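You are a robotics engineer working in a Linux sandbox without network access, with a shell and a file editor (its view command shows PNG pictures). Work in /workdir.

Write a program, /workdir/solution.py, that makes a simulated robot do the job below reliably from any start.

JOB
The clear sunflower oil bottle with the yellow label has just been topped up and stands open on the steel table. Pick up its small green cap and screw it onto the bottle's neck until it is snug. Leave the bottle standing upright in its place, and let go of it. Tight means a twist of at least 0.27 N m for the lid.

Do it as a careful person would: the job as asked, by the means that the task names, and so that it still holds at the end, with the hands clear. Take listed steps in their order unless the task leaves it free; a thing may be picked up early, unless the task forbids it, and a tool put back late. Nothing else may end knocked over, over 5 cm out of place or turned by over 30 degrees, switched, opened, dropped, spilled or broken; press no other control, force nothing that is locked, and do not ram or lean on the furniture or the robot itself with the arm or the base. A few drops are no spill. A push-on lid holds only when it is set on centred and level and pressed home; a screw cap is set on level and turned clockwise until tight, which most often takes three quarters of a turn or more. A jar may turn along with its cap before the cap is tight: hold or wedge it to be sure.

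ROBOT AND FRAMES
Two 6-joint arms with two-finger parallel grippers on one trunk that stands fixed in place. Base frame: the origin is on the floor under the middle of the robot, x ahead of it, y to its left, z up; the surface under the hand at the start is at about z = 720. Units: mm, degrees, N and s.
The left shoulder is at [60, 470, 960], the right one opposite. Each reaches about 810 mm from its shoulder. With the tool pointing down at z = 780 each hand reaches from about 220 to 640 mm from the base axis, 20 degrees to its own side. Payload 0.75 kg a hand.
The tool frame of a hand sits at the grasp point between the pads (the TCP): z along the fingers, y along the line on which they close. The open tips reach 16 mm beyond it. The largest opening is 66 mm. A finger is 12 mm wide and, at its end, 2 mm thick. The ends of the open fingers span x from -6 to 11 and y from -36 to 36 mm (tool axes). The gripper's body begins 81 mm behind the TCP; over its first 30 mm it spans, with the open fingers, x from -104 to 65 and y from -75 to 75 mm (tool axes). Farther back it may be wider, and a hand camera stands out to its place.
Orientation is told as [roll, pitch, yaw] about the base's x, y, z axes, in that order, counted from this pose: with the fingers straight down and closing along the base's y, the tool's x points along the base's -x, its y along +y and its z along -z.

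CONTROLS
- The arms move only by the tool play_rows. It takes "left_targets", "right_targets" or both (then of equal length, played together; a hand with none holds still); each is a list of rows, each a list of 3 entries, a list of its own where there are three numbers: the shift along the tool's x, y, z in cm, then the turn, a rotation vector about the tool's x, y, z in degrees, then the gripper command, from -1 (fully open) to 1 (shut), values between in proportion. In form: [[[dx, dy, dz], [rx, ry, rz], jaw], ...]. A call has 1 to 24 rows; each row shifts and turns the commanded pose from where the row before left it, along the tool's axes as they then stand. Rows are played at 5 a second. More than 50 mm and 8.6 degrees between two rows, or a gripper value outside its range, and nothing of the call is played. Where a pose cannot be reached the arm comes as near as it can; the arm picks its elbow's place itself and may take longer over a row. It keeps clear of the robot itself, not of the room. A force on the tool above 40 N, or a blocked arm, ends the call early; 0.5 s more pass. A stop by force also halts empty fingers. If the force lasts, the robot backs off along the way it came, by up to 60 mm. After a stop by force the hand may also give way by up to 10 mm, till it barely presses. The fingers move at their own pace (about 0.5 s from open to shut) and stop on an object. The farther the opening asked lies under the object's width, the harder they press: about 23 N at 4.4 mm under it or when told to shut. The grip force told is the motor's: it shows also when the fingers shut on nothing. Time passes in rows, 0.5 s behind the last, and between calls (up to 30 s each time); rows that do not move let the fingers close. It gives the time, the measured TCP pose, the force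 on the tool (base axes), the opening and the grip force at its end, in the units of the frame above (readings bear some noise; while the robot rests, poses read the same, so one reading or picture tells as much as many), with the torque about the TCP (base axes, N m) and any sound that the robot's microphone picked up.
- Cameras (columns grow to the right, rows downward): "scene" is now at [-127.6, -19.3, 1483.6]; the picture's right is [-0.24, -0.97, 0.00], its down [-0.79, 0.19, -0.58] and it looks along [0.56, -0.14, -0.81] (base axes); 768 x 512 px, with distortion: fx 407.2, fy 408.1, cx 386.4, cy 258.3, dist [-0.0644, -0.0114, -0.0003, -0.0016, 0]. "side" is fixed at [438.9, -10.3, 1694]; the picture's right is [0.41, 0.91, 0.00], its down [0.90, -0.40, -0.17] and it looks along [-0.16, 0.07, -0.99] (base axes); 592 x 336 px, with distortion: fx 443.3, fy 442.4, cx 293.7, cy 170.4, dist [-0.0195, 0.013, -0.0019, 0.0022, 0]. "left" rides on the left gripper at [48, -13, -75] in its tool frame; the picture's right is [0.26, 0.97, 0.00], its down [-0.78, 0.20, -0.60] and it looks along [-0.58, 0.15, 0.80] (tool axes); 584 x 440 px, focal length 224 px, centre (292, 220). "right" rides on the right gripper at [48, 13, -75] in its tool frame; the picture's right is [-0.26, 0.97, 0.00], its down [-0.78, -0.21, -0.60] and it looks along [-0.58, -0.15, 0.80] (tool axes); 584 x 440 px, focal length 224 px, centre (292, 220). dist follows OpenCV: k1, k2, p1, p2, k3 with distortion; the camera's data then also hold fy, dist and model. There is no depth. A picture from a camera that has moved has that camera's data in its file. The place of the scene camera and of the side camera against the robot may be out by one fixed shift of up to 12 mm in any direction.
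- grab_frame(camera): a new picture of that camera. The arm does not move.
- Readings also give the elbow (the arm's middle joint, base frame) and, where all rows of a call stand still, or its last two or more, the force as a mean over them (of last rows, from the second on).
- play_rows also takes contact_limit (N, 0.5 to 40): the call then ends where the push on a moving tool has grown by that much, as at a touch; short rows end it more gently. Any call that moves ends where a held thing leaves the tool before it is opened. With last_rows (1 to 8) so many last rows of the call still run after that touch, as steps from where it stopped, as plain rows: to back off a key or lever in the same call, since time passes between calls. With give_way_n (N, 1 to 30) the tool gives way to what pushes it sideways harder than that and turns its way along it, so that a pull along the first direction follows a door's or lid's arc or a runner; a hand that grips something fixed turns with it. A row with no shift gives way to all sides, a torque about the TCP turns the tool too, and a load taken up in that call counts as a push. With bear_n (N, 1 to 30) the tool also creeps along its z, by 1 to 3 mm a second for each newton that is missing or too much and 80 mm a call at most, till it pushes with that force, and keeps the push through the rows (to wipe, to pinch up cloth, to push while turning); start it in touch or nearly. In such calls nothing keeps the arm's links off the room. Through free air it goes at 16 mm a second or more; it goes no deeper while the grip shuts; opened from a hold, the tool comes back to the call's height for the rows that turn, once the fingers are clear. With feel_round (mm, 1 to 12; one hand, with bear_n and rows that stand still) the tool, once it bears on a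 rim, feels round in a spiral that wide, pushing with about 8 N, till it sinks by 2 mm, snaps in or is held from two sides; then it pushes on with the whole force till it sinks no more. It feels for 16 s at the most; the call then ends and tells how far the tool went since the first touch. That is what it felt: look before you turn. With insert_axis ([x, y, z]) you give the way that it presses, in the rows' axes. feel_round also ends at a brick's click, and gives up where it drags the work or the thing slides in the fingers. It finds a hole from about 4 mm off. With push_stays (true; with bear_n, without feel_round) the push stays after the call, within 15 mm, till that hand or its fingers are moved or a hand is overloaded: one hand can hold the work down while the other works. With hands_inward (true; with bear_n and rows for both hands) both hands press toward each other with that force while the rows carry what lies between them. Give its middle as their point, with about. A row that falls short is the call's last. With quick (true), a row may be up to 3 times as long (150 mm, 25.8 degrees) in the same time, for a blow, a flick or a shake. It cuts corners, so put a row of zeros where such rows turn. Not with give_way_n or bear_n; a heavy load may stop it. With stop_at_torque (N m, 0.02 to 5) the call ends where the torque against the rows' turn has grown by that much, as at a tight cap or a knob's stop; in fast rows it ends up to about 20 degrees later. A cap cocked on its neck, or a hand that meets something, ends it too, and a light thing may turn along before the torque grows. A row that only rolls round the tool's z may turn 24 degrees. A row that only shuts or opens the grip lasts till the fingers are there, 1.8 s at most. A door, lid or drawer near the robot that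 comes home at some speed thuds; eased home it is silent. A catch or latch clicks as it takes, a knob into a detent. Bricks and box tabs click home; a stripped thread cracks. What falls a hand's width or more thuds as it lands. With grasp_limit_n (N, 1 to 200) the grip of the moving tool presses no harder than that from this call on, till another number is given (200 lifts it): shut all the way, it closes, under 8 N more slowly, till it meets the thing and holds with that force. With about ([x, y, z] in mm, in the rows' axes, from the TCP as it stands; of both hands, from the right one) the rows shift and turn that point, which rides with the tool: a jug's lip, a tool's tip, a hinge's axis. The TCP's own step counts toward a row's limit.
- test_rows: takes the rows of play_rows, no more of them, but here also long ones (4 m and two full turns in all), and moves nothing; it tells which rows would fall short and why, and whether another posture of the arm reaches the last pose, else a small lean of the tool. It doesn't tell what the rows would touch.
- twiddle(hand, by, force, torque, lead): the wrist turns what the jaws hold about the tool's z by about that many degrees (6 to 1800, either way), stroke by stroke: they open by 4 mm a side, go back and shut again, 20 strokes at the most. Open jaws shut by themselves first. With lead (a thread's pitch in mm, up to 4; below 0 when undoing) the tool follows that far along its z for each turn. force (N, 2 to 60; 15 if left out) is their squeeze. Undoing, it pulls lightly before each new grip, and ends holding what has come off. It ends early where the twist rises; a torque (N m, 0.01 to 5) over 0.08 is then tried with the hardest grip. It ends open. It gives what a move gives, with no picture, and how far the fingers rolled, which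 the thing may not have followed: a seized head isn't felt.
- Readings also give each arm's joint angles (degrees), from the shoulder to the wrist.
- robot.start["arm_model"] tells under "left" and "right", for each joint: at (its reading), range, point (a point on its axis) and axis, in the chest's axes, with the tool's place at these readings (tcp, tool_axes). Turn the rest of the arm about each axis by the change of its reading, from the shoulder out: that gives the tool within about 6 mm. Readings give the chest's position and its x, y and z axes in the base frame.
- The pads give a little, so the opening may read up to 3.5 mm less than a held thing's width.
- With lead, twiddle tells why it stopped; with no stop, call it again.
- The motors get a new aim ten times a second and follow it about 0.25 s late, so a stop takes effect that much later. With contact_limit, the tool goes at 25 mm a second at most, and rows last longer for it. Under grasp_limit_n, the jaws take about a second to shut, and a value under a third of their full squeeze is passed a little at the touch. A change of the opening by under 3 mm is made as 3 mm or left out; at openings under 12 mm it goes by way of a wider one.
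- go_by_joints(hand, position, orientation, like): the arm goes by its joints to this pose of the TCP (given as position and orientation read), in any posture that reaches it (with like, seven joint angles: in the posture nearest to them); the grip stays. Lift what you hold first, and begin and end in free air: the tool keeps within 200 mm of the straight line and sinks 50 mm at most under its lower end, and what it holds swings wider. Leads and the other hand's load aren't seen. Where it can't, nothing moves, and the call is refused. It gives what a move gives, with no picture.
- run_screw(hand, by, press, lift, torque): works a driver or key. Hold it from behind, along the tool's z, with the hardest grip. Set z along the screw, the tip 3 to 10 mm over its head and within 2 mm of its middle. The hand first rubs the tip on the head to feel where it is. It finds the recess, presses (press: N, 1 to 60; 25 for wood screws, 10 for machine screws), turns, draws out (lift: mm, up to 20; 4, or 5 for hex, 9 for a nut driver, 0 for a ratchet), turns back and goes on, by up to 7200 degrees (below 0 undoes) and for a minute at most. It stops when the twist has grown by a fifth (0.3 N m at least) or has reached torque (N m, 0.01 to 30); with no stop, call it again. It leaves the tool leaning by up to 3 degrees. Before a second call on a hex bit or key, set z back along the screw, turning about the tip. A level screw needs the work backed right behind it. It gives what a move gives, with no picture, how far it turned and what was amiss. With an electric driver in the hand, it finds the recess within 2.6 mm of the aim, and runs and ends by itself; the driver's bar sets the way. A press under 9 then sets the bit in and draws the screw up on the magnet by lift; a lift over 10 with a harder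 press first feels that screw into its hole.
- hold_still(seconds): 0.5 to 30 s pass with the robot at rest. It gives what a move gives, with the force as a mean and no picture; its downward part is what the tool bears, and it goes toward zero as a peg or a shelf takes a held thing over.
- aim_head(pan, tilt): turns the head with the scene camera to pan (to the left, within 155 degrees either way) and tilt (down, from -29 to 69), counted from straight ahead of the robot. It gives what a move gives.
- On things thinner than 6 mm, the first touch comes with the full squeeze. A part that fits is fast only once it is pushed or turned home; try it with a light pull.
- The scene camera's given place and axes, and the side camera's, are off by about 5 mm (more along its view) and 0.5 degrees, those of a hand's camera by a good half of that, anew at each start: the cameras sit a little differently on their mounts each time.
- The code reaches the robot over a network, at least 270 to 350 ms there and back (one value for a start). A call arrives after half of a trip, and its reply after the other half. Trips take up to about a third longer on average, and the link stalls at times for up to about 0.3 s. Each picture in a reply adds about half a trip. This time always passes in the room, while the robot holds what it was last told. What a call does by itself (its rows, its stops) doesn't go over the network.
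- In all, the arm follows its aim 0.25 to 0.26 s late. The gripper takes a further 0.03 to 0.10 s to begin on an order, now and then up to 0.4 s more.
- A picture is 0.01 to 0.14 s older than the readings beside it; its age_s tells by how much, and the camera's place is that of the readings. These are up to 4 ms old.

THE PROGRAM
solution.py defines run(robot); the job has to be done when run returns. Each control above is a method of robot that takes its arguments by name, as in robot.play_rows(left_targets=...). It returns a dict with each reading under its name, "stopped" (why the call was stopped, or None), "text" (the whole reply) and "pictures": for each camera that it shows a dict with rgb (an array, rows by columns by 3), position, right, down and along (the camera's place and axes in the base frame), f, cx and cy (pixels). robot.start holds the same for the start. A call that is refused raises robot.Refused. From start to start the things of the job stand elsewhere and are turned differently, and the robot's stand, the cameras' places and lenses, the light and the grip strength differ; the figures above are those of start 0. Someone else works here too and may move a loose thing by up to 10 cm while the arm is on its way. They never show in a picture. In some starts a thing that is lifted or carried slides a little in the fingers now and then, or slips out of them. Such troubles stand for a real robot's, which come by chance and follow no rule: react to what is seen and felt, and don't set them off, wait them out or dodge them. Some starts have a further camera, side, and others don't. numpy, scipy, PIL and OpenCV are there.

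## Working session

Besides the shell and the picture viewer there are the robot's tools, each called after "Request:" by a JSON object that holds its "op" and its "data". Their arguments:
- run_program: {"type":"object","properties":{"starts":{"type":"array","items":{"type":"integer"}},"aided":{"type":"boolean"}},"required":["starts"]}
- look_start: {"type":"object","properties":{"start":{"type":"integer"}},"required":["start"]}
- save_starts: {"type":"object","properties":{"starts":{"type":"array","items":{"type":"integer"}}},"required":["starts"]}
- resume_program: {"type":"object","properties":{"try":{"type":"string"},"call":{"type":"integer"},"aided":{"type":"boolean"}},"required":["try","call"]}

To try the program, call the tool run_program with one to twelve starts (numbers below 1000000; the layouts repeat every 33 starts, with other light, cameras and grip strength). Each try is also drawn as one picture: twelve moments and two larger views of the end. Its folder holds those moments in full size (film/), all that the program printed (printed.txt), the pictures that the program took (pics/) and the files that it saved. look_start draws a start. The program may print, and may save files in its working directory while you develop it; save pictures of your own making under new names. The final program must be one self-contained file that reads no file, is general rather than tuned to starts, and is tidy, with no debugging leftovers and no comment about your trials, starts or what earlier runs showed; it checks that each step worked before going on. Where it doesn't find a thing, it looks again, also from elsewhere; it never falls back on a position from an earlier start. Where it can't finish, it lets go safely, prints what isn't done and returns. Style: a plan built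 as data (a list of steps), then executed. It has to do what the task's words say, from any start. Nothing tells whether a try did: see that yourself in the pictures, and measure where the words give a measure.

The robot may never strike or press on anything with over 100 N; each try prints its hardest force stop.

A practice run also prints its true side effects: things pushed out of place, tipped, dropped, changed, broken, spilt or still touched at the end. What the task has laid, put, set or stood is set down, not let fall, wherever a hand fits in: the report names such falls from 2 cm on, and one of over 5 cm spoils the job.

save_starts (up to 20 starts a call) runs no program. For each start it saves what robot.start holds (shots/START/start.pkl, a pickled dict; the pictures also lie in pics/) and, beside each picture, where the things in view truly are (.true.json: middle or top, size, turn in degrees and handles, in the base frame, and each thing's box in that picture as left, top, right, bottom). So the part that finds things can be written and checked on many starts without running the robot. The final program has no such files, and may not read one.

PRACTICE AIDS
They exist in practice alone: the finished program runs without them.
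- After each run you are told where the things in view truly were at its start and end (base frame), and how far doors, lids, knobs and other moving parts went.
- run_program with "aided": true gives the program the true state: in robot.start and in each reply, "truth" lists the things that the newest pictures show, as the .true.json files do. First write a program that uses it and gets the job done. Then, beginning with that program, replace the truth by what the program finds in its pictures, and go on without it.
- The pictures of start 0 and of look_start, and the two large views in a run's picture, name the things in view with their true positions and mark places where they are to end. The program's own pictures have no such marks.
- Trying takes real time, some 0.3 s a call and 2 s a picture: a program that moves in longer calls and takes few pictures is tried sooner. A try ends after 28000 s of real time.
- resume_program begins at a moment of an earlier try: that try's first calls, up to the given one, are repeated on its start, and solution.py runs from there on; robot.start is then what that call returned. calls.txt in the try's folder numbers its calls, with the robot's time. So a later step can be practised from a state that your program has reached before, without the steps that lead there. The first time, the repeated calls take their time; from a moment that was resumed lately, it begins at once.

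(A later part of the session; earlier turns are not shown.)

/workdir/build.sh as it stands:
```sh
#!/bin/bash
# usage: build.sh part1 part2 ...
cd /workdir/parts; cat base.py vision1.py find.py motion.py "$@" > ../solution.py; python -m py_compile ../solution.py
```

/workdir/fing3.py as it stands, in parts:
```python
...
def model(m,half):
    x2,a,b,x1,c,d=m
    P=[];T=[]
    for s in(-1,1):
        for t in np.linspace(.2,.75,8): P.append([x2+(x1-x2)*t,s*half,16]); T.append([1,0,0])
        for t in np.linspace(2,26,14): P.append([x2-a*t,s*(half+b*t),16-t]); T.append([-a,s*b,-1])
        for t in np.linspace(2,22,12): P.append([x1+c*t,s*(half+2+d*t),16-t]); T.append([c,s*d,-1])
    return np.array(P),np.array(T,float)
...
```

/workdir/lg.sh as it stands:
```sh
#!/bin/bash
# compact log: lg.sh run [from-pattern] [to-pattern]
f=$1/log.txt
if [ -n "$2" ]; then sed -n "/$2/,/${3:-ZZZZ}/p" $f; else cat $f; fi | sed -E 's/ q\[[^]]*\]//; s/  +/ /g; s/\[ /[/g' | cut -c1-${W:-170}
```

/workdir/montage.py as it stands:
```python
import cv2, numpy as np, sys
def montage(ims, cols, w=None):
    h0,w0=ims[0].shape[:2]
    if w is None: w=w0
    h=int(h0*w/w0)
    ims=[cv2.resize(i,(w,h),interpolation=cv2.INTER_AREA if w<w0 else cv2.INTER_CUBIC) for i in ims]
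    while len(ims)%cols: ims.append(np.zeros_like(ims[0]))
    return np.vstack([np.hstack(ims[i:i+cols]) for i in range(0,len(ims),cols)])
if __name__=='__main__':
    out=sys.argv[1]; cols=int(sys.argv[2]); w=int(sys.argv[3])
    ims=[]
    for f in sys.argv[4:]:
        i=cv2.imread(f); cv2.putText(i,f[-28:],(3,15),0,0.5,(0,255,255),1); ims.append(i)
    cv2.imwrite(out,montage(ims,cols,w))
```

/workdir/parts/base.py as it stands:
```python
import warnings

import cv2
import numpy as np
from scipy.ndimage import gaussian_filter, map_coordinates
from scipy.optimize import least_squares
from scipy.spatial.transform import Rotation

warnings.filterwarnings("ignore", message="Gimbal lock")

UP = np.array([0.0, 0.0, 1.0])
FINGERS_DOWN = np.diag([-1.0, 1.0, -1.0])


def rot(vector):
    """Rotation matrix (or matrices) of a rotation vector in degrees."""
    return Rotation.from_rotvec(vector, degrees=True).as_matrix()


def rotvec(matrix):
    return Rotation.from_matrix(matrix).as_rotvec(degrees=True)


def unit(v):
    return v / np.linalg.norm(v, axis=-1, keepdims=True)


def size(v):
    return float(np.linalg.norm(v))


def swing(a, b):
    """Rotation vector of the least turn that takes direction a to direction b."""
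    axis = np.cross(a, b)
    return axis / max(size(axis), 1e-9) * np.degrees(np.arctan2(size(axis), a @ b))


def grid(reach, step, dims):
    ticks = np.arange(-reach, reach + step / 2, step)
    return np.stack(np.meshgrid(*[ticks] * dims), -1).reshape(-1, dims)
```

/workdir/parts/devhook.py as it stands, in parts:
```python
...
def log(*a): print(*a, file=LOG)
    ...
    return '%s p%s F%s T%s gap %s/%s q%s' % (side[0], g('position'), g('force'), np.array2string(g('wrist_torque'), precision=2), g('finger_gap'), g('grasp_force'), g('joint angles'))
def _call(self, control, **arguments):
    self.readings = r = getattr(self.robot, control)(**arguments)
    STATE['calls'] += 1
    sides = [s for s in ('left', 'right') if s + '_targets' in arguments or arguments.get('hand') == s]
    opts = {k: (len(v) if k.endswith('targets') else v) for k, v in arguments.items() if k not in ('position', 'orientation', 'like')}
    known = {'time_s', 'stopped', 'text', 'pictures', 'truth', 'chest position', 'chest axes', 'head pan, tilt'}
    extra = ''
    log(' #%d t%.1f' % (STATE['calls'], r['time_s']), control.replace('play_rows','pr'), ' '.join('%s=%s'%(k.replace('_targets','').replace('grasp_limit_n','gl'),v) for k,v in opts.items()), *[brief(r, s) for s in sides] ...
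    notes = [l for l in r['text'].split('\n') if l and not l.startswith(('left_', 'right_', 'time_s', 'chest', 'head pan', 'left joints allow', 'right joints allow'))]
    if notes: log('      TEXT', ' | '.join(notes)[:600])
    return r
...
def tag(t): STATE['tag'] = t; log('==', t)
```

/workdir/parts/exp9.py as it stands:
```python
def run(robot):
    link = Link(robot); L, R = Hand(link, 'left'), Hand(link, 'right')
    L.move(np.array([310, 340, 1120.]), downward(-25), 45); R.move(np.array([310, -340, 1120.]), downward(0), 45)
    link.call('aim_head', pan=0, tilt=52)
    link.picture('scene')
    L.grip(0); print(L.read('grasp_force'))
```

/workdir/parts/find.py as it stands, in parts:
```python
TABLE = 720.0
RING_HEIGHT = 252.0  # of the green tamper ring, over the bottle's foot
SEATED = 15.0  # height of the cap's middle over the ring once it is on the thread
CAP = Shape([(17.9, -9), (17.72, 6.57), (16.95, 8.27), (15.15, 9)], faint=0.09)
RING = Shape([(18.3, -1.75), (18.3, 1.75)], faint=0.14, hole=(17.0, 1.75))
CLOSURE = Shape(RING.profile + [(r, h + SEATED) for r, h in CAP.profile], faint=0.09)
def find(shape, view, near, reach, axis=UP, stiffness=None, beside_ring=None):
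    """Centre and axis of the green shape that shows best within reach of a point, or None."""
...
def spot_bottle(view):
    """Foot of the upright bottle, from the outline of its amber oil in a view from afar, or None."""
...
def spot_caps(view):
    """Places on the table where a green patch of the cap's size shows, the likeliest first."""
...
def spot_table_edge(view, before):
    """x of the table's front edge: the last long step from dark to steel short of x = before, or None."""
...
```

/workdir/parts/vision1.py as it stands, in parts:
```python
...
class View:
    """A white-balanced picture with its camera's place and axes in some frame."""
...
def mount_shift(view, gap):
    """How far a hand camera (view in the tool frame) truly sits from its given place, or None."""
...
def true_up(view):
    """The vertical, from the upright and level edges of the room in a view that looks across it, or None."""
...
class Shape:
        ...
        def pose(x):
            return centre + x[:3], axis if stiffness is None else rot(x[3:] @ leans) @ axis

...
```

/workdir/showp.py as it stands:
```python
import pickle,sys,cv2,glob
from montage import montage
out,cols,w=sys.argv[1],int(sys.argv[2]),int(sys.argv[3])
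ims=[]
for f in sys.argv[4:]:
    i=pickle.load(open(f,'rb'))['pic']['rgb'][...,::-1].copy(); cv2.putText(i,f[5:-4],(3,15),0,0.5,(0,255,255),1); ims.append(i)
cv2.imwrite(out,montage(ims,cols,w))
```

```bash
cd /workdir; sed -i 's/RING = Shape(\[(18.3, -1.75), (18.3, 1.75)\], faint=0.14, hole=(17.0, 1.75))/RING = Shape([(17.9, -1.75), (17.9, 1.75)], faint=0.14, hole=(16.6, 1.75))/' parts/find.py
cat > parts/motion.py <<'E'


def sideways(bearing):
    """Tool axes with level fingers pointing along a bearing and the camera on top."""
    return rot([0, 0, bearing]) @ np.array([[0.0, 0, 1], [0, -1, 0], [1, 0, 0]])


def downward(bearing, tilt=0.0):
    """Tool axes with the fingers down, leaning toward a bearing, and the camera looking that way."""
    return rot([0, 0, bearing]) @ rot([0, -tilt, 0]) @ FINGERS_DOWN


def bearing_of(v):
    return float(np.degrees(np.arctan2(v[1], v[0])))


def flat(v):
    return v * np.array([1.0, 1.0, 0.0])


class Setback(Exception):
    """A step did not work. The plan goes on from the step `back_to`, else with the same step again."""

    def __init__(self, message, back_to=None):
        super().__init__(message)
        self.back_to = back_to


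class Link:
    """The robot and its newest readings."""

    def __init__(self, robot):
        self.robot, self.readings = robot, robot.start

    def call(self, control, **arguments):
        try:
            self.readings = getattr(self.robot, control)(**arguments)
        except self.robot.Refused as refusal:
            raise Setback(f"{control} was refused: {refusal}") from refusal
        return self.readings

    def picture(self, camera):
        return self.robot.grab_frame(camera=camera)["pictures"][camera]


class Hand:
    """One arm with its gripper and camera. `lean` turns the axes as read into the true ones."""

    JOINTS = [0, 1, 3, 4, 5, 6]
    RUN_UP = np.array([0.8, 3.0, 1.4, 1.4, -1.4, 1.2])  # degrees: a little over each joint's dead band
    EASE = [0.25, 0.22, 0.19, 0.13, 0.10, 0.06, 0.03, 0.02]
    STILL = np.zeros(6)

    def __init__(self, link, side):
        self.link, self.side = link, side
        self.model = {key: np.array(value) for key, value in link.robot.start["arm_model"][side].items()}
        self.chest = np.array(link.robot.start["chest position"])
        self.shoulder = self.chest + self.model["point"][1]
        self.lean, self.mount, self.jaw = np.eye(3), None, -1.0
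        self.aim = self.read_axes

    def read(self, name):
        return np.array(self.link.readings[f"{self.side}_{name}"], float)

    @property
    def position(self):
        return self.read("position")

    @property
    def read_axes(self):
        return Rotation.from_euler("xyz", self.read("orientation"), degrees=True).as_matrix() @ FINGERS_DOWN

    @property
    def axes(self):
        return self.lean @ self.read_axes

    @property
    def gap(self):
        return float(self.read("finger_gap"))

    @property
    def holds(self):
        """Whether the jaws are shut on something as wide as the cap or the neck."""
        return self.jaw > 0.9 and 24 < self.gap < 44

    @property
    def twist(self):
        """Torque against a clockwise roll."""
        return float(-self.read("wrist_torque") @ self.read_axes[:, 2])

    @property
    def roll_angle(self):
        """The last joint's angle, growing with a clockwise roll."""
        sense = np.sign(self.model["axis"][6] @ self.model["tool_axes"][2])
        return float(sense * self.read("joint angles")[6])

    def point(self, offset):
        return self.position + self.axes @ offset

    def jacobian(self):
        """Shift and turn of the TCP for one degree of each joint."""
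        angles = self.read("joint angles") - self.model["at"]
        turn, shift, columns = np.eye(3), self.chest, []
        for i in self.JOINTS:
            axis, point = turn @ unit(self.model["axis"][i]), turn @ self.model["point"][i] + shift
            columns.append(np.r_[np.radians(np.cross(axis, self.position - point)), axis])
            step = rot(axis * angles[i])
            turn, shift = step @ turn, step @ (shift - point) + point
        return np.array(columns).T

    def play(self, steps, **options):
        """Play steps, each a shift and a turn in base axes. Returns whether a limit in the options ended them."""
        for first in range(0, len(steps), 24):
            rows = []
            for step in steps[first:first + 24]:
                rows.append([(step[:3] @ self.aim / 10).tolist(), (step[3:] @ self.aim).tolist(), self.jaw])
                self.aim = rot(step[3:]) @ self.aim
            stopped = self.link.call("play_rows", **{f"{self.side}_targets": rows}, **options)["stopped"]
            if stopped or size(rotvec(self.aim @ self.read_axes.T)) > 9:
                self.aim = self.read_axes
            if stopped and options:
                return True
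            if stopped:
                raise Setback(stopped)
        return False

    def way_to(self, position, axes):
        return np.r_[position - self.position, rotvec(self.lean.T @ axes @ self.read_axes.T)]

    @staticmethod
    def split(way, pace=30.0):
        count = int(max(1, np.ceil(size(way[:3]) / pace), np.ceil(size(way[3:]) / 8)))
        return [way / count] * count

    def shift(self, by, pace=30.0, **options):
        return self.play(self.split(np.r_[by, 0, 0, 0], pace), **options)

    def roll(self, by, pace=20.0, **options):
        """Roll clockwise about the fingers' direction, at so many degrees a row."""
        count = int(max(1, np.ceil(abs(by) / pace)))
        return self.play([np.r_[0, 0, 0, self.aim[:, 2] * by / count]] * count, **options)

    def move(self, position, axes, pace=30.0):
        """Go straight to about a pose, at so many millimetres a row."""
        self.play(self.split(self.way_to(position, axes), pace))

    def settle(self, position, axes, within=1.2):
        """Go exactly to a pose. Each joint takes a short run-up that lifts the hand and lowers it again,
        so that the joint's friction always ends on the same side."""
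        for _ in range(5):
            run_up = self.jacobian() @ self.RUN_UP
            steps = self.split(self.way_to(position, axes) - run_up, 20)
            self.play(steps + [self.STILL] + [run_up * share for share in self.EASE])
            way = self.way_to(position, axes)
            if size(way[:3] * [1, 1, 0.7]) < within and size(way[3:]) < 0.7 * within:
                return

    def lower_to_touch(self, depth):
        """Go down until something bears the hand. The first part only takes up the joints' friction."""
        self.shift(-18 * UP, pace=3)
        return self.shift(-depth * UP, pace=3, contact_limit=7)

    def swing_to(self, position, axes, posture):
        """Go to a pose by the joints, in the posture nearest to the given one."""
        angles = Rotation.from_matrix(self.lean.T @ axes @ FINGERS_DOWN).as_euler("xyz", degrees=True)
        stopped = self.link.call("go_by_joints", hand=self.side, position=position.tolist(),
                                 orientation=angles.tolist(), like=posture)["stopped"]
        self.aim = self.read_axes if stopped else self.lean.T @ axes
        if stopped:
            raise Setback(stopped)

    def grip(self, opening):
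        """Set the jaws to an opening in millimetres; 0 is the full grip."""
        self.jaw = float(np.clip(1 - opening / 33, -1, 1))
        self.play([self.STILL] * 3)

    def look(self, level=False):
        """A view from the hand's camera. With `level`, the room's edges in it first correct the hand's lean."""
        picture = self.link.picture(self.side)
        place = (picture["position"] - self.position) @ self.read_axes
        view = View(picture, place, self.read_axes.T @ np.array([picture[k] for k in ("right", "down", "along")]).T)
        if self.mount is None and self.gap > 60:
            self.mount = mount_shift(view, self.gap)
        view.position = self.point(place if self.mount is None else place + self.mount)
        view.axes = self.axes @ view.axes
        up = true_up(view) if level else None
        if up is not None:
            self.level_by(up, view)
        return view

    def level_by(self, up, view):
        """Take in that the direction `up` in a view of this hand is the true vertical, if that is believable."""
        turn = rot(swing(up, UP))
        if size(rotvec(turn @ self.lean)) < 10:
            self.lean = turn @ self.lean
            view.position, view.axes = self.position + turn @ (view.position - self.position), turn @ view.axes
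E
cat > parts/job.py <<'E'


SNUG = 0.48  # N m as read at the wrist, which includes the wrist's own friction
LEAST_TWIST = 0.34  # N m as read: what must be reached where a grip slips before SNUG
ROLL_LIMIT = 163.0

PARK = {"left": (np.array([310.0, 340, 1120]), downward(-25)), "right": (np.array([310.0, -340, 1120]), downward(0))}
SIDE_POSTURE = [70, 20, 0, 120, 35, -60, 160]
NECK_GRIP = np.array([10.5, 0, 7])  # where the ring lies in the right tool frame
PICK_GRIP = np.array([2.5, 0, 10.5])  # where the cap's middle lies in the left tool frame, to carry it
SCREW_GRIP = np.array([0.5, 0, 12.5])  # the same, to turn it
GRIPPER_BODY = np.array([[x, y, z] for x in (-104, -20, 65) for y in (-75, 0, 75) for z in (-81, -111)]
                        + [[x, y, z] for x in (-50, 50) for y in (-50, 50) for z in (-20, -160, -220)], float)


class Job:
    """The right hand holds the bottle by its neck, the left one handles the cap.

    The left hand can point straight down over the neck only near its own shoulder, so the right
    hand stands the bottle there for the capping and puts it back afterwards."""

    def __init__(self, robot):
        self.link = Link(robot)
        self.left, self.right = Hand(self.link, "left"), Hand(self.link, "right")
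        self.ring = None  # middle of the neck's ring
        self.home = None  # the same where the bottle belongs
        self.cap = None  # middle of the cap on the table
        self.edge = None  # x of the table's front edge
        self.neck_shape = RING
        self.standing = True

    # Looking

    def scene_views(self):
        """Views of the table from the head, first straight ahead and then to the sides."""
        for pan, tilt in ((0, 52), (-15, 46), (15, 58)):
            self.link.call("aim_head", pan=pan, tilt=tilt)
            yield View(self.link.picture("scene"))
        if "side" in self.link.robot.start["pictures"]:
            yield View(self.link.picture("side"))

    def see_neck(self, near, reach, level=True):
        """Middle of the ring as the right camera sees it."""
        for _ in range(2):
            found = find(self.neck_shape, self.right.look(level), near, reach)
            if found:
                return found[0]
        return None

    def clear_the_view(self):
        for hand in (self.left, self.right):
            hand.move(*PARK[hand.side], pace=45)

    def find_bottle(self):
        for view in self.scene_views():
            foot = spot_bottle(view)
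            if foot is not None:
                self.ring = foot + RING_HEIGHT * UP
                self.edge = spot_table_edge(view, foot[0]) or foot[0] - 45
                return
        raise Setback("the bottle is not to be seen")

    # The bottle

    def neck_axes(self, ring):
        return sideways(bearing_of(ring - self.right.shoulder) - 20)

    def reach_for_bottle(self):
        hand, axes = self.right, self.neck_axes(self.ring)
        hand.swing_to(self.ring - 100 * axes[:, 2] + 135 * UP, axes, SIDE_POSTURE)
        for height in (135, 60, 10):
            for _ in range(3):
                ring = self.see_neck(self.ring, 150)
                if ring is None:
                    self.withdraw_right()
                    raise Setback("the bottle's neck is not where it was", back_to=Job.find_bottle)
                moved, self.ring = size(flat(ring - self.ring)), ring
                if moved < 35:
                    break
                axes = self.neck_axes(ring)
                hand.move(flat(ring - 100 * axes[:, 2]) + hand.position[2] * UP, axes)
            hand.move(self.ring - 90 * axes[:, 2] + height * UP, axes)

    def grip_neck(self):
        """Open the jaws, centre them on the neck of the standing bottle and shut them."""
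        hand, axes = self.right, self.neck_axes(self.ring)
        hand.grip(66)
        for attempt in range(7):
            ring = self.see_neck(self.ring, 120)
            if ring is None:
                hand.shift(-40 * axes[:, 2])
                continue
            self.ring = ring
            off = (ring - hand.point(NECK_GRIP)) @ axes
            if (np.abs(off) < np.array([1.5, 2, 2.5]) * (1 if attempt < 4 else 4)).all():
                hand.grip(0)
                break
            stand_off = 45 if off[2] > 60 or abs(off[1]) > 12 else 0
            hand.settle(ring - axes @ NECK_GRIP - stand_off * axes[:, 2], axes, within=3 if stand_off else 1.5)
        if not hand.holds:
            raise Setback("the right hand has not got the bottle's neck")
        if self.home is None:
            self.home = self.ring

    def carry_bottle(self, spot):
        """Lift the bottle just off the table, take it to a spot and stand it there, gripped anew."""
        hand = self.right
        if not self.standing:
            self.stand_bottle()
        if not hand.holds:
            self.grip_neck()
        if size(flat(spot - self.ring)) < 8:
            return
        rest, in_hand = self.ring[2], NECK_GRIP
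        self.standing = False
        for _ in range(30):
            way = flat(spot - hand.point(in_hand))
            over_cap = self.cap is not None and size(flat(self.cap - hand.position)) < 130
            rise = rest + (40 if over_cap else 18) - hand.point(in_hand)[2]
            if rise < 9 and size(way) < 3:
                break
            step = way * min(1, 45 / size(way)) * (rise < 9)
            axes = self.neck_axes(hand.point(in_hand) + step)
            hand.move(hand.point(in_hand) + step + rise * UP - axes @ in_hand, axes, pace=10)
            ring = self.see_neck(hand.point(in_hand), 40, level=False)
            if ring is not None:
                in_hand = (ring - hand.position) @ hand.axes
            if not hand.holds or in_hand[0] < -6 or not -8 < in_hand[2] < 14:
                raise Setback("the bottle has slid in the fingers")
        self.stand_bottle()

    def stand_bottle(self):
        """Lower the bottle onto the table, let it stand free and grip it again."""
        hand = self.right
        if hand.holds:
            hand.lower_to_touch(50)
        self.standing = True
        self.ring = flat(hand.point(NECK_GRIP)) + self.ring[2] * UP
        self.grip_neck()

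    def withdraw_right(self):
        hand = self.right
        hand.grip(66)
        hand.shift(-80 * hand.axes[:, 2] + 25 * UP, pace=15)
        hand.shift((TABLE + 400 - hand.position[2]) * UP)

    # The cap

    def cap_views(self):
        yield from self.scene_views()
        for position, bearing in (([310, 200, 1100], -60), ([330, 300, 1100], 0), ([310, 200, 1100], -130)):
            self.left.move(np.array(position, float), downward(bearing, 10))
            yield self.left.look()

    def find_cap(self):
        hand = self.left
        hand.grip(66)
        if hand.position[2] < TABLE + 340:
            hand.move(self.lobby(hand.position[2]), hand.axes)
        hand.move(*PARK["left"])
        for view in self.cap_views():
            for place in spot_caps(view):
                if place[0] > self.edge - 60 and size(flat(place - hand.shoulder)) < 760:
                    self.cap = place
                    return
        raise Setback("the cap is not to be seen")

    def lobby(self, height):
        """A place for the left hand to wait, over the free front of the table."""
        return np.array([self.edge + 110, 300, height])

    def pick_axes(self):
        """Fingers down, or leaning outward as far as the arm needs to reach the cap."""
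        way = flat(self.cap - self.left.shoulder)
        return downward(bearing_of(way), np.degrees(np.arcsin(np.clip((size(way) - 550) / 200, 0, 0.75))))

    def room_for_pick(self, ring):
        """Least gap that the left hand keeps to the bottle and the right hand on its way to the cap."""
        axes = self.pick_axes()
        above = self.cap - 110 * axes[:, 2]
        way = np.r_[np.linspace(self.lobby(above[2]), above, 8), [self.cap]]
        body = (way[:, None] + GRIPPER_BODY @ axes.T).reshape(-1, 3)
        back = -self.neck_axes(ring)[:, 2]
        return min(np.linalg.norm(flat(body - ring - distance * back), axis=1).min() - radius
                   for distance, radius in ((0, 52), (120, 80), (220, 60)))

    def make_room(self):
        """Stand the bottle aside if it is in the way of the left hand."""
        if self.standing and self.room_for_pick(self.ring) > 25:
            return
        spots = [np.array([x, y, self.ring[2]]) for x in np.arange(max(self.edge + 70, 300), self.edge + 250, 20)
                 for y in np.arange(-260, 100, 20)]
        for spot in sorted(spots, key=lambda s: size(s - self.ring)):
            if 390 < size(flat(spot - self.right.shoulder)) < 690 and self.room_for_pick(spot) > 40:
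                self.left.move(*PARK["left"])
                self.carry_bottle(spot)
                return
        raise Setback("there is no room to reach the cap")

    def pick_cap(self):
        hand, axes = self.left, self.pick_axes()
        above = self.cap - 110 * axes[:, 2]
        hand.move(self.lobby(hand.position[2]), axes)
        hand.move(self.lobby(above[2] + 20), axes)
        hand.move(above + 15 * UP, axes, pace=20)
        for attempt in range(8):
            view = hand.look()
            found = find(CAP, view, self.cap, 40)
            if found is None:
                hand.shift(-80 * axes[:, 2] * (attempt > 0))
                raise Setback("the cap is not where it was", back_to=Job.find_cap)
            if attempt == 1:
                hand.level_by((find(CAP, view, found[0], 10, stiffness=0.05) or found)[1], view)
                found = find(CAP, view, self.cap, 40) or found
            self.cap = found[0]
            off = (self.cap - hand.point(PICK_GRIP)) @ axes
            if (np.abs(off) < np.array([2, 3, 2]) * (1 if attempt < 5 else 1.7)).all():
                hand.grip(0)
                break
            stand_off = 45 if off[2] > 70 or abs(off[1]) > 12 else 0
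            hand.settle(self.cap - axes @ PICK_GRIP - stand_off * axes[:, 2], axes, within=3 if stand_off else 1.5)
        hand.move(self.cap - 110 * axes[:, 2], axes, pace=20)
        self.check_cap_held()
        self.cap, self.cap_axis = None, UP @ axes
        hand.move(self.lobby(above[2]), axes)

    def check_cap_held(self):
        if not self.left.holds:
            raise Setback("the cap is not in the left hand", back_to=Job.find_cap)

    # Capping

    def bring_bottle(self):
        """Stand the bottle where the left hand can point straight down onto its neck."""
        shoulder = self.left.shoulder
        x = max(self.edge + 65, 300)
        self.carry_bottle(np.array([x, shoulder[1] - np.sqrt(max(480 ** 2 - (x - shoulder[0]) ** 2, 0)), self.ring[2]]))

    def bring_cap(self):
        """Hold the cap level over the neck, with the fingers to either side of the right camera's view."""
        hand = self.left
        self.check_cap_held()
        height = TABLE + RING_HEIGHT
        hand.move(self.lobby(height + 100), hand.axes)
        axes = downward(bearing_of(-self.right.axes[:, 2]))
        axes = rot(swing(axes @ self.cap_axis, UP)) @ axes
        hand.move(flat(self.ring) + (height + 100) * UP, axes)
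        hand.settle(flat(self.ring) + (height + 46) * UP - axes @ PICK_GRIP, axes, within=3)
        self.check_cap_held()

    def set_cap_on(self):
        hand = self.left
        self.check_cap_held()
        self.ring = self.see_neck(self.ring, 15, level=False)
        centre, axis, misses = self.ring + 46 * UP, UP, 0
        for attempt in range(12):
            found = find(CAP, self.right.look(), centre, 45, axis, stiffness=0.15, beside_ring=self.ring)
            self.check_cap_held()
            if found is None:
                hand.shift(-6 * UP, pace=2)
                continue
            centre, axis = found
            off, turn = centre - self.ring, swing(axis, UP)
            log('CAP off', off, 'turn', turn)
            if off[2] < SEATED + 4 and size(flat(off)) < 4:
                hand.shift(6 * UP)
                hand.grip(48)
                self.neck_shape = CLOSURE
                return
            before = hand.position
            if off[2] < 42 and size(flat(off)) < 1.2 + 0.1 * attempt and size(turn) < 2.5:
                hand.shift((SEATED - 1 - off[2]) * UP, pace=1.5)
            else:
                axes = rot(turn) @ hand.axes
                hand.settle(hand.point(PICK_GRIP) - off + 37 * UP - axes @ PICK_GRIP, axes, within=1.0)
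                axis = UP
            centre = centre + hand.position - before
        raise Setback("the cap does not go onto the neck")

    def grip_cap(self):
        """Wind the open left hand back, centre it upright on the cap and shut it."""
        hand = self.left
        hand.grip(48)
        cap = hand.point(SCREW_GRIP)
        hand.shift(25 * UP)
        upright = rot(swing(hand.axes[:, 2], -UP)) @ hand.axes
        hand.move(cap + 30 * UP, upright)
        hand.roll(-ROLL_LIMIT - hand.roll_angle)
        for attempt in range(7):
            found = find(CLOSURE, hand.look(level=attempt < 2), cap - SEATED * UP, 25)
            if found is None:
                hand.shift(10 * UP)
                continue
            cap = found[0] + SEATED * UP
            upright = rot(swing(hand.axes[:, 2], -UP)) @ hand.axes
            off = (cap - hand.point(SCREW_GRIP)) @ upright
            log('GRIP off', off, 'lean', rotvec(hand.lean), 'tilt', swing(hand.axes[:, 2], -UP))
            if (np.abs(off) < np.array([1.5, 2, 1.8]) * (1 if attempt < 4 else 1.6)).all():
                hand.grip(0)
                break
            hand.settle(cap - upright @ SCREW_GRIP + 16 * UP * (size(off[:2]) > 5), upright)
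        if not hand.holds:
            raise Setback("the left hand has not got the cap on the neck")

    def screw_cap(self):
        hand = self.left
        for _ in range(5):
            self.grip_cap()
            hand.shift(-3 * UP)
            stopped, strained = False, 0
            while hand.roll_angle < ROLL_LIMIT - 6 and hand.holds:
                if stopped or hand.twist > 0.18:
                    stopped = hand.roll(4)
                else:
                    stopped = hand.roll(min(96, ROLL_LIMIT - hand.roll_angle), pace=8, stop_at_torque=0.15)
                strained += hand.twist > LEAST_TWIST
                log('TWIST %.2f at %.0f' % (hand.twist, hand.roll_angle))
                if hand.twist > SNUG or strained > 4:
                    self.twist = hand.twist
                    return
        raise Setback("the cap does not get tight")

    def withdraw_left(self):
        hand = self.left
        hand.roll(-2)
        hand.shift(6 * UP)
        hand.grip(50)
        hand.shift(75 * UP, pace=15)
        hand.roll(-hand.roll_angle)
        hand.move(*PARK["left"])

    def check_seat(self):
        view = self.right.look()
        found = find(CAP, view, self.ring + SEATED * UP, 15, stiffness=0.15, beside_ring=self.ring)
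        log('SEAT', found and (found[0] - self.ring, swing(found[1], UP)))

    def put_bottle_back(self):
        self.carry_bottle(self.home)


PLAN = [
    ("move the hands out of the view", Job.clear_the_view),
    ("find the bottle", Job.find_bottle),
    ("reach for the bottle", Job.reach_for_bottle),
    ("take the bottle by its neck", Job.grip_neck),
    ("find the cap", Job.find_cap),
    ("make room to reach the cap", Job.make_room),
    ("pick up the cap", Job.pick_cap),
    ("stand the bottle between the hands", Job.bring_bottle),
    ("bring the cap over the neck", Job.bring_cap),
    ("set the cap on the neck", Job.set_cap_on),
    ("screw the cap tight", Job.screw_cap),
    ("take the left hand away", Job.withdraw_left),
    ("check the cap's seat", Job.check_seat),
    ("put the bottle back in its place", Job.put_bottle_back),
    ("let go of the bottle", Job.withdraw_right),
]


def run(robot):
    job, actions = Job(robot), [action for _, action in PLAN]
    index, setbacks = 0, 0
    while index < len(PLAN):
        name, action = PLAN[index]
        tag(action.__name__)
        try:
            action(job)
            index += 1
        except Setback as setback:
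            print(f"{name}: {setback}")
            log('SETBACK', setback)
            setbacks += 1
            if setbacks > 4:
                print("Not done: " + "; ".join(name for name, _ in PLAN[index:]))
                return
            index = actions.index(setback.back_to or action)
    print(f"Done: the cap took {job.twist:.2f} N m.")
E
python - <<'E'
s=open('/workdir/parts/devhook.py').read()
s=s.replace("""    self.readings = r = getattr(self.robot, control)(**arguments)
""","""    r = _real_call(self, control, **arguments)
""").replace("def _call(","_real_call = Link.call\ndef _call(")
open('/workdir/parts/devhook.py','w').write(s)
E
./build.sh devhook.py job.py
```

```text
(no output)
```

Request:
{"op": "run_program", "data": {"starts": [5,0,3], "aided": true}}

```text
start 5: the program ran to its end; ended at 58 s after 47 calls; force stops 0; side effects: none; picture: runs/016_start5/film.png
truly, at the start (base frame, mm): lid middle [410.0, 80.0, 729.0], turned -90.0 degrees; sunflower oil bottle middle [342.0, -138.0, 856.0], turned 104.0 degrees
truly, at the end (base frame, mm): lid middle [410.0, 80.0, 729.0], turned -90.0 degrees; sunflower oil bottle middle [342.0, -138.0, 856.0], turned 104.0 degrees
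reach for the bottle: the bottle's neck is not where it was
reach for the bottle: the bottle's neck is not where it was
reach for the bottle: the bottle's neck is not where it was
reach for the bottle: the bottle's neck is not where it was
reach for the bottle: the bottle's neck is not where it was
Not done: reach for the bottle; take the bottle by its neck; find the cap; make room to reach the cap; pick up the cap; stand the bottle between the hands; bring the cap over the neck; set the cap on the neck; screw the cap tight; take the left hand away; check the cap's seat; put the bottle back in its place; let go of the bottle

start 0: the program ran to its end; ended at 163 s after 101 calls; force stops 3, the hardest at 40 N; side effects: oil is still touched; picture: runs/016_start0/film.png
truly, at the start (base frame, mm): lid middle [410.0, 130.0, 729.0], turned -90.0 degrees; sunflower oil bottle middle [448.0, 41.0, 856.0], turned 6.0 degrees
truly, at the end (base frame, mm): lid middle [410.0, 130.0, 729.0], turned -90.0 degrees; sunflower oil bottle middle [478.0, 79.0, 878.0], turned 8.0 degrees; kitchen scale tare button middle [564.0, -5.0, 739.0], slid to -0.0 (shut 0.0, open 2.0); kitchen scale middle [650.0, 50.0, 729.0], turned -90.0 degrees; flour scoop middle [710.0, -115.0, 741.0], turned 7.0 degrees; press plate middle [740.0, 320.0, 778.0], turned to -0.0 degrees (shut 0.0, open 112.0); right table drawer middle [375.0, -95.0, 592.0], slid to 0.0 (shut 0.0, open 380.0); salt shaker middle [850.0, 80.0, 764.0], turned -90.0 degrees
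truly, parts that move: kitchen scale tare button slides from 0 (shut) to 2 (open) mm: -0 at the start, -0 to -0 on the way, -0 at the end; right table drawer slides from 0 (shut) to 380 (open) mm: 0 at the start, 0 to 0 on the way, 0 at the end; press plate turns from 0 (shut) to 112 (open) degrees: -0 at the start, -0 to -0 on the way, -0 at the end
make room to reach the cap: stopped in row 2 (right hand): the force on the tool passed its limit at 40 N (the readings are from after the stop); the commanded pose is now the measured one
make room to reach the cap: stopped in row 4 (right hand): the force on the tool passed its limit at 40 N (the readings are from after the stop); the commanded pose is now the measured one
make room to reach the cap: stopped in row 4 (right hand): the arm was blocked; the commanded pose is now the measured one
make room to reach the cap: stopped in row 4 (right hand): the arm was blocked; the commanded pose is now the measured one
make room to reach the cap: stopped in row 3 (right hand): the force on the tool passed its limit at 40 N (the readings are from after the stop); the commanded pose is now the measured one
Not done: make room to reach the cap; pick up the cap; stand the bottle between the hands; bring the cap over the neck; set the cap on the neck; screw the cap tight; take the left hand away; check the cap's seat; put the bottle back in its place; let go of the bottle

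start 3: the program ran to its end; ended at 53 s after 42 calls; force stops 0; side effects: none; picture: runs/016_start3/film.png
truly, at the start (base frame, mm): lid middle [510.0, 30.0, 729.0], turned -90.0 degrees; sunflower oil bottle middle [528.0, -194.0, 856.0], turned -146.0 degrees
truly, at the end (base frame, mm): lid middle [510.0, 30.0, 729.0], turned -90.0 degrees; sunflower oil bottle middle [528.0, -194.0, 856.0], turned -146.0 degrees
reach for the bottle: the bottle's neck is not where it was
reach for the bottle: the bottle's neck is not where it was
reach for the bottle: the bottle's neck is not where it was
reach for the bottle: the bottle's neck is not where it was
reach for the bottle: the bottle's neck is not where it was
Not done: reach for the bottle; take the bottle by its neck; find the cap; make room to reach the cap; pick up the cap; stand the bottle between the hands; bring the cap over the neck; set the cap on the neck; screw the cap tight; take the left hand away; check the cap's seat; put the bottle back in its place; let go of the bottle
```

```bash
cd /workdir; ./lg.sh runs/016_start0 | sed -E "s/\('lid[^)]*\), //" | sed -n '1,75p' | cut -c1-150; python showp.py viz/a.png 3 584 runs/016_start5/s02*.pkl runs/016_start3/s02*.pkl $(ls runs/016_start0/s*right*.pkl | sed -n '1p;6,8p')
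```

```text
== clear_the_view
 #1 t1.7 pr left=5 l p[311.7 339. 1114.7] F[11.2 -6.7 8.5] T[0.26 0.35 0. ] gap 65.9/0.0 
 #2 t4.0 pr right=7 r p[312. -337.2 1116.4] F[13. 6.7 7.7] T[0.14 -0.38 -0.02] gap 65.9/0.0 
== find_bottle
 #3 t5.5 aim_head pan=0 tilt=52 
 #4 s01_scene_find_bottle.pkl [('sun', [448.0, 41.0, 856.0], 6.0, 0)]
== reach_for_bottle
 #5 t10.1 go_by_joints hand=right r p[364.3 -6.2 1104.9] F[2.5 1.7 5.7] T[-0.19 0.13 0.38] gap 65.9/0.1 
 #6 s02_right_reach_for_bottle.pkl [('sun', [448.0, 41.0, 856.0], 6.0, 0)]
 #7 t12.1 pr right=1 r p[374.8 -13.2 1099.6] F[4. 12.7 0.5] T[0.14 -0.14 -0.34] gap 65.9/0.1 
 #8 s03_right_reach_for_bottle.pkl [('sun', [448.0, 41.0, 856.0], 6.0, 0)]
 #9 t14.5 pr right=3 r p[377.9 -18.2 1045.3] F[1.7 3.3 7.2] T[-0.14 0.32 0.16] gap 65.9/0.1 
 #10 s04_right_reach_for_bottle.pkl [('sun', [448.0, 41.0, 856.0], 6.0, 0)]
 #11 t16.9 pr right=2 r p[375.3 -21.3 989.6] F[3.3 3.5 6.2] T[-0.18 0.38 0.1 ] gap 65.9/0.0 
== grip_neck
 #12 t18.5 pr right=3 r p[374.7 -21.1 988.3] F[2.5 1.7 6. ] T[-0.18 0.34 0.1 ] gap 65.9/0.0 
 #13 s05_right_grip_neck.pkl [('sun', [448.0, 41.0, 856.0], 6.0, 0)]
 #14 t22.7 pr right=12 r p[408.3 4.4 967.8] F[3.8 3.1 7.1] T[-0.23 0.27 0.25] gap 65.9/0.1 
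 #15 s06_right_grip_neck.pkl [('sun', [448.0, 41.0, 856.0], 6.0, 0)]
 #16 t27.1 pr right=13 r p[446.3 31. 964.2] F[1.6 2.1 6.3] T[-0.11 -0.01 0.09] gap 65.9/0.1 
 #17 s07_right_grip_neck.pkl [('sun', [448.0, 41.0, 856.0], 6.0, 0)]
 #18 t31.3 pr right=12 r p[446.8 30.6 964.9] F[3.1 3.9 4.4] T[-0.04 -0.01 0.1 ] gap 65.9/0.0 
 #19 s08_right_grip_neck.pkl [('sun', [448.0, 41.0, 856.0], 6.0, 0)]
 #20 t33.9 pr right=3 r p[445.8 30.4 964.2] F[2.7 5.2 5.3] T[-0.19 0.42 0.18] gap 33.3/23.4 
== find_cap
 #21 t35.4 pr left=3 l p[310.9 342.1 1115.7] F[3.3 -2.5 0.7] T[0.02 0.02 0.04] gap 65.9/0.1 
 #22 t36.6 pr left=1 l p[309.4 340. 1117.5] F[-2.3 2.1 -9.2] T[-0.28 -0.38 -0.02] gap 65.9/0.0 
 #23 t38.0 aim_head pan=0 tilt=52 
 #24 s09_scene_find_cap.pkl [('sun', [448.0, 41.0, 857.0], 6.0, 0)]
== make_room
 #25 t39.7 pr left=1 l p[309.8 339.9 1121.1] F[-4.1 3.2 -8.8] T[-0.25 -0.32 -0.01] gap 65.9/0.0 
 #26 t41.6 pr right=5 r p[444.5 30. 965.3] F[0.6 2.3 -14.2] T[0.39 -0.25 -0.14] gap 33.0/22.6 
 #27 s10_right_make_room.pkl [('sun', [447.0, 40.0, 857.0], 6.0, 0)]
 #28 t44.0 pr right=4 r p[444.8 32.9 972.8] F[3.6 9.8 -25.8] T[0.04 0.2 -0.06] gap 33.0/22.6 
 #29 s11_right_make_room.pkl [('sun', [450.0, 42.0, 864.0], 7.0, 2)]
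 #30 t46.5 pr right=4 r p[448.3 37.9 987.5] F[9.6 16.4 -33.5] T[-0.19 0.18 0.23] gap 33.0/22.5 
 #31 s12_right_make_room.pkl [('sun', [455.0, 50.0, 879.0], 7.0, 2)]
 #32 t48.5 pr right=2 r p[448.6 38.3 989.3] F[1.5 3. -1.7] T[0.07 -0.33 -0.12] gap 33.0/22.5 stopped in row 2 (right hand): the force on the tool pass
 TEXT stops so far: 1, the hardest at 40 N | stopped in row 2 (right hand): the force on the tool passed its limit at 40 N (the readings are from afte
SETBACK stopped in row 2 (right hand): the force on the tool passed its limit at 40 N (the readings are from after the stop); the commanded pose is no
== make_room
 #33 t49.6 pr left=1 l p[310.6 339.6 1122.4] F[3.2 -3.3 7.5] T[0.27 0.35 0.05] gap 65.9/0.0 
 TEXT stops so far: 1, the hardest at 40 N
 #34 t51.7 pr right=6 r p[448.5 38.3 969.4] F[1.5 3.1 0.8] T[-0.26 0.5 0.19] gap 33.0/23.4 
 TEXT stops so far: 1, the hardest at 40 N
 #35 t53.9 pr right=17 contact_limit=7 r p[448.4 38.3 965.7] F[-0.1 1.7 -1.8] T[0.29 -0.33 -0.15] gap 33.0/22.4 stopped in row 6 (right hand): the for
 TEXT stops so far: 1, the hardest at 40 N | stopped in row 6 (right hand): the force on the tool changed by as much as was asked; the commanded pose 
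 #36 t55.5 pr right=3 r p[448.5 38.7 962.5] F[0.3 2.6 -3.4] T[0.16 -0.34 -0.1 ] gap 65.9/0.2 
 TEXT stops so far: 1, the hardest at 40 N
 #37 s13_right_make_room.pkl [('sun', [457.0, 52.0, 856.0], 7.0, 0)]
 #38 t59.8 pr right=12 r p[458.4 41.5 981.7] F[3.6 4.5 4.9] T[-0.2 0.21 0.26] gap 65.9/0.0 
 TEXT stops so far: 1, the hardest at 40 N
 #39 t62.9 pr right=11 r p[454.8 42.4 966.1] F[4.2 3.6 5.5] T[-0.24 0.19 0.22] gap 65.9/0.1 
 TEXT stops so far: 1, the hardest at 40 N
 #40 s14_right_make_room.pkl [('sun', [457.0, 52.0, 856.0], 7.0, 0)]
 #41 t65.8 pr right=3 r p[454.9 41.6 964.6] F[0.1 -2.1 5.6] T[-0.02 0.25 0.26] gap 33.0/23.2 
 TEXT stops so far: 1, the hardest at 40 N
 #42 t67.7 pr right=5 r p[452.8 41.5 965.5] F[2.4 4.2 -13.7] T[0.35 -0.26 -0.17] gap 33.0/23.0 
 TEXT stops so far: 1, the hardest at 40 N
 #43 s15_right_make_room.pkl [('sun', [456.0, 52.0, 857.0], 6.0, 0)]
 #44 t70.3 pr right=5 r p[452.4 44.3 969.6] F[5.7 12. -26.1] T[-0.11 0.32 0.03] gap 33.0/23.4 
 TEXT stops so far: 1, the hardest at 40 N
 #45 s16_right_make_room.pkl [('sun', [458.0, 53.0, 861.0], 7.0, 2)]
 #46 t72.7 pr right=4 r p[454.9 47. 977.5] F[1.3 3.1 -2. ] T[0.09 -0.35 -0.18] gap 33.0/23.4 stopped in row 4 (right hand): the force on the tool pass
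 TEXT stops so far: 2, the hardest at 40 N | stopped in row 4 (right hand): the force on the tool passed its limit at 40 N (the readings are from afte
SETBACK stopped in row 4 (right hand): the force on the tool passed its limit at 40 N (the readings are from after the stop); the commanded pose is no
== make_room
 #47 t73.8 pr left=1 l p[310.8 340. 1121.5] F[6.7 -2.2 7.5] T[0.14 0.21 0.03] gap 65.9/0.1 
 TEXT stops so far: 2, the hardest at 40 N
 #48 t75.8 pr right=6 r p[454.7 46.7 965.6] F[0. -0.1 5.5] T[-0.22 0.48 0.19] gap 33.0/23.1 
 TEXT stops so far: 2, the hardest at 40 N
 #49 t77.5 pr right=17 contact_limit=7 r p[454.8 46.9 965.5] F[0.6 1.2 -1.7] T[0.34 -0.37 -0.18] gap 33.0/23.6 stopped in row 4 (right hand): the forc
 TEXT stops so far: 2, the hardest at 40 N | stopped in row 4 (right hand): the force on the tool changed by as much as was asked; the commanded pose 
 #50 t79.1 pr right=3 r p[455.1 46.4 962.5] F[0. 0.3 -2. ] T[0.12 -0.25 -0.12] gap 65.9/0.0 
 TEXT stops so far: 2, the hardest at 40 N
```

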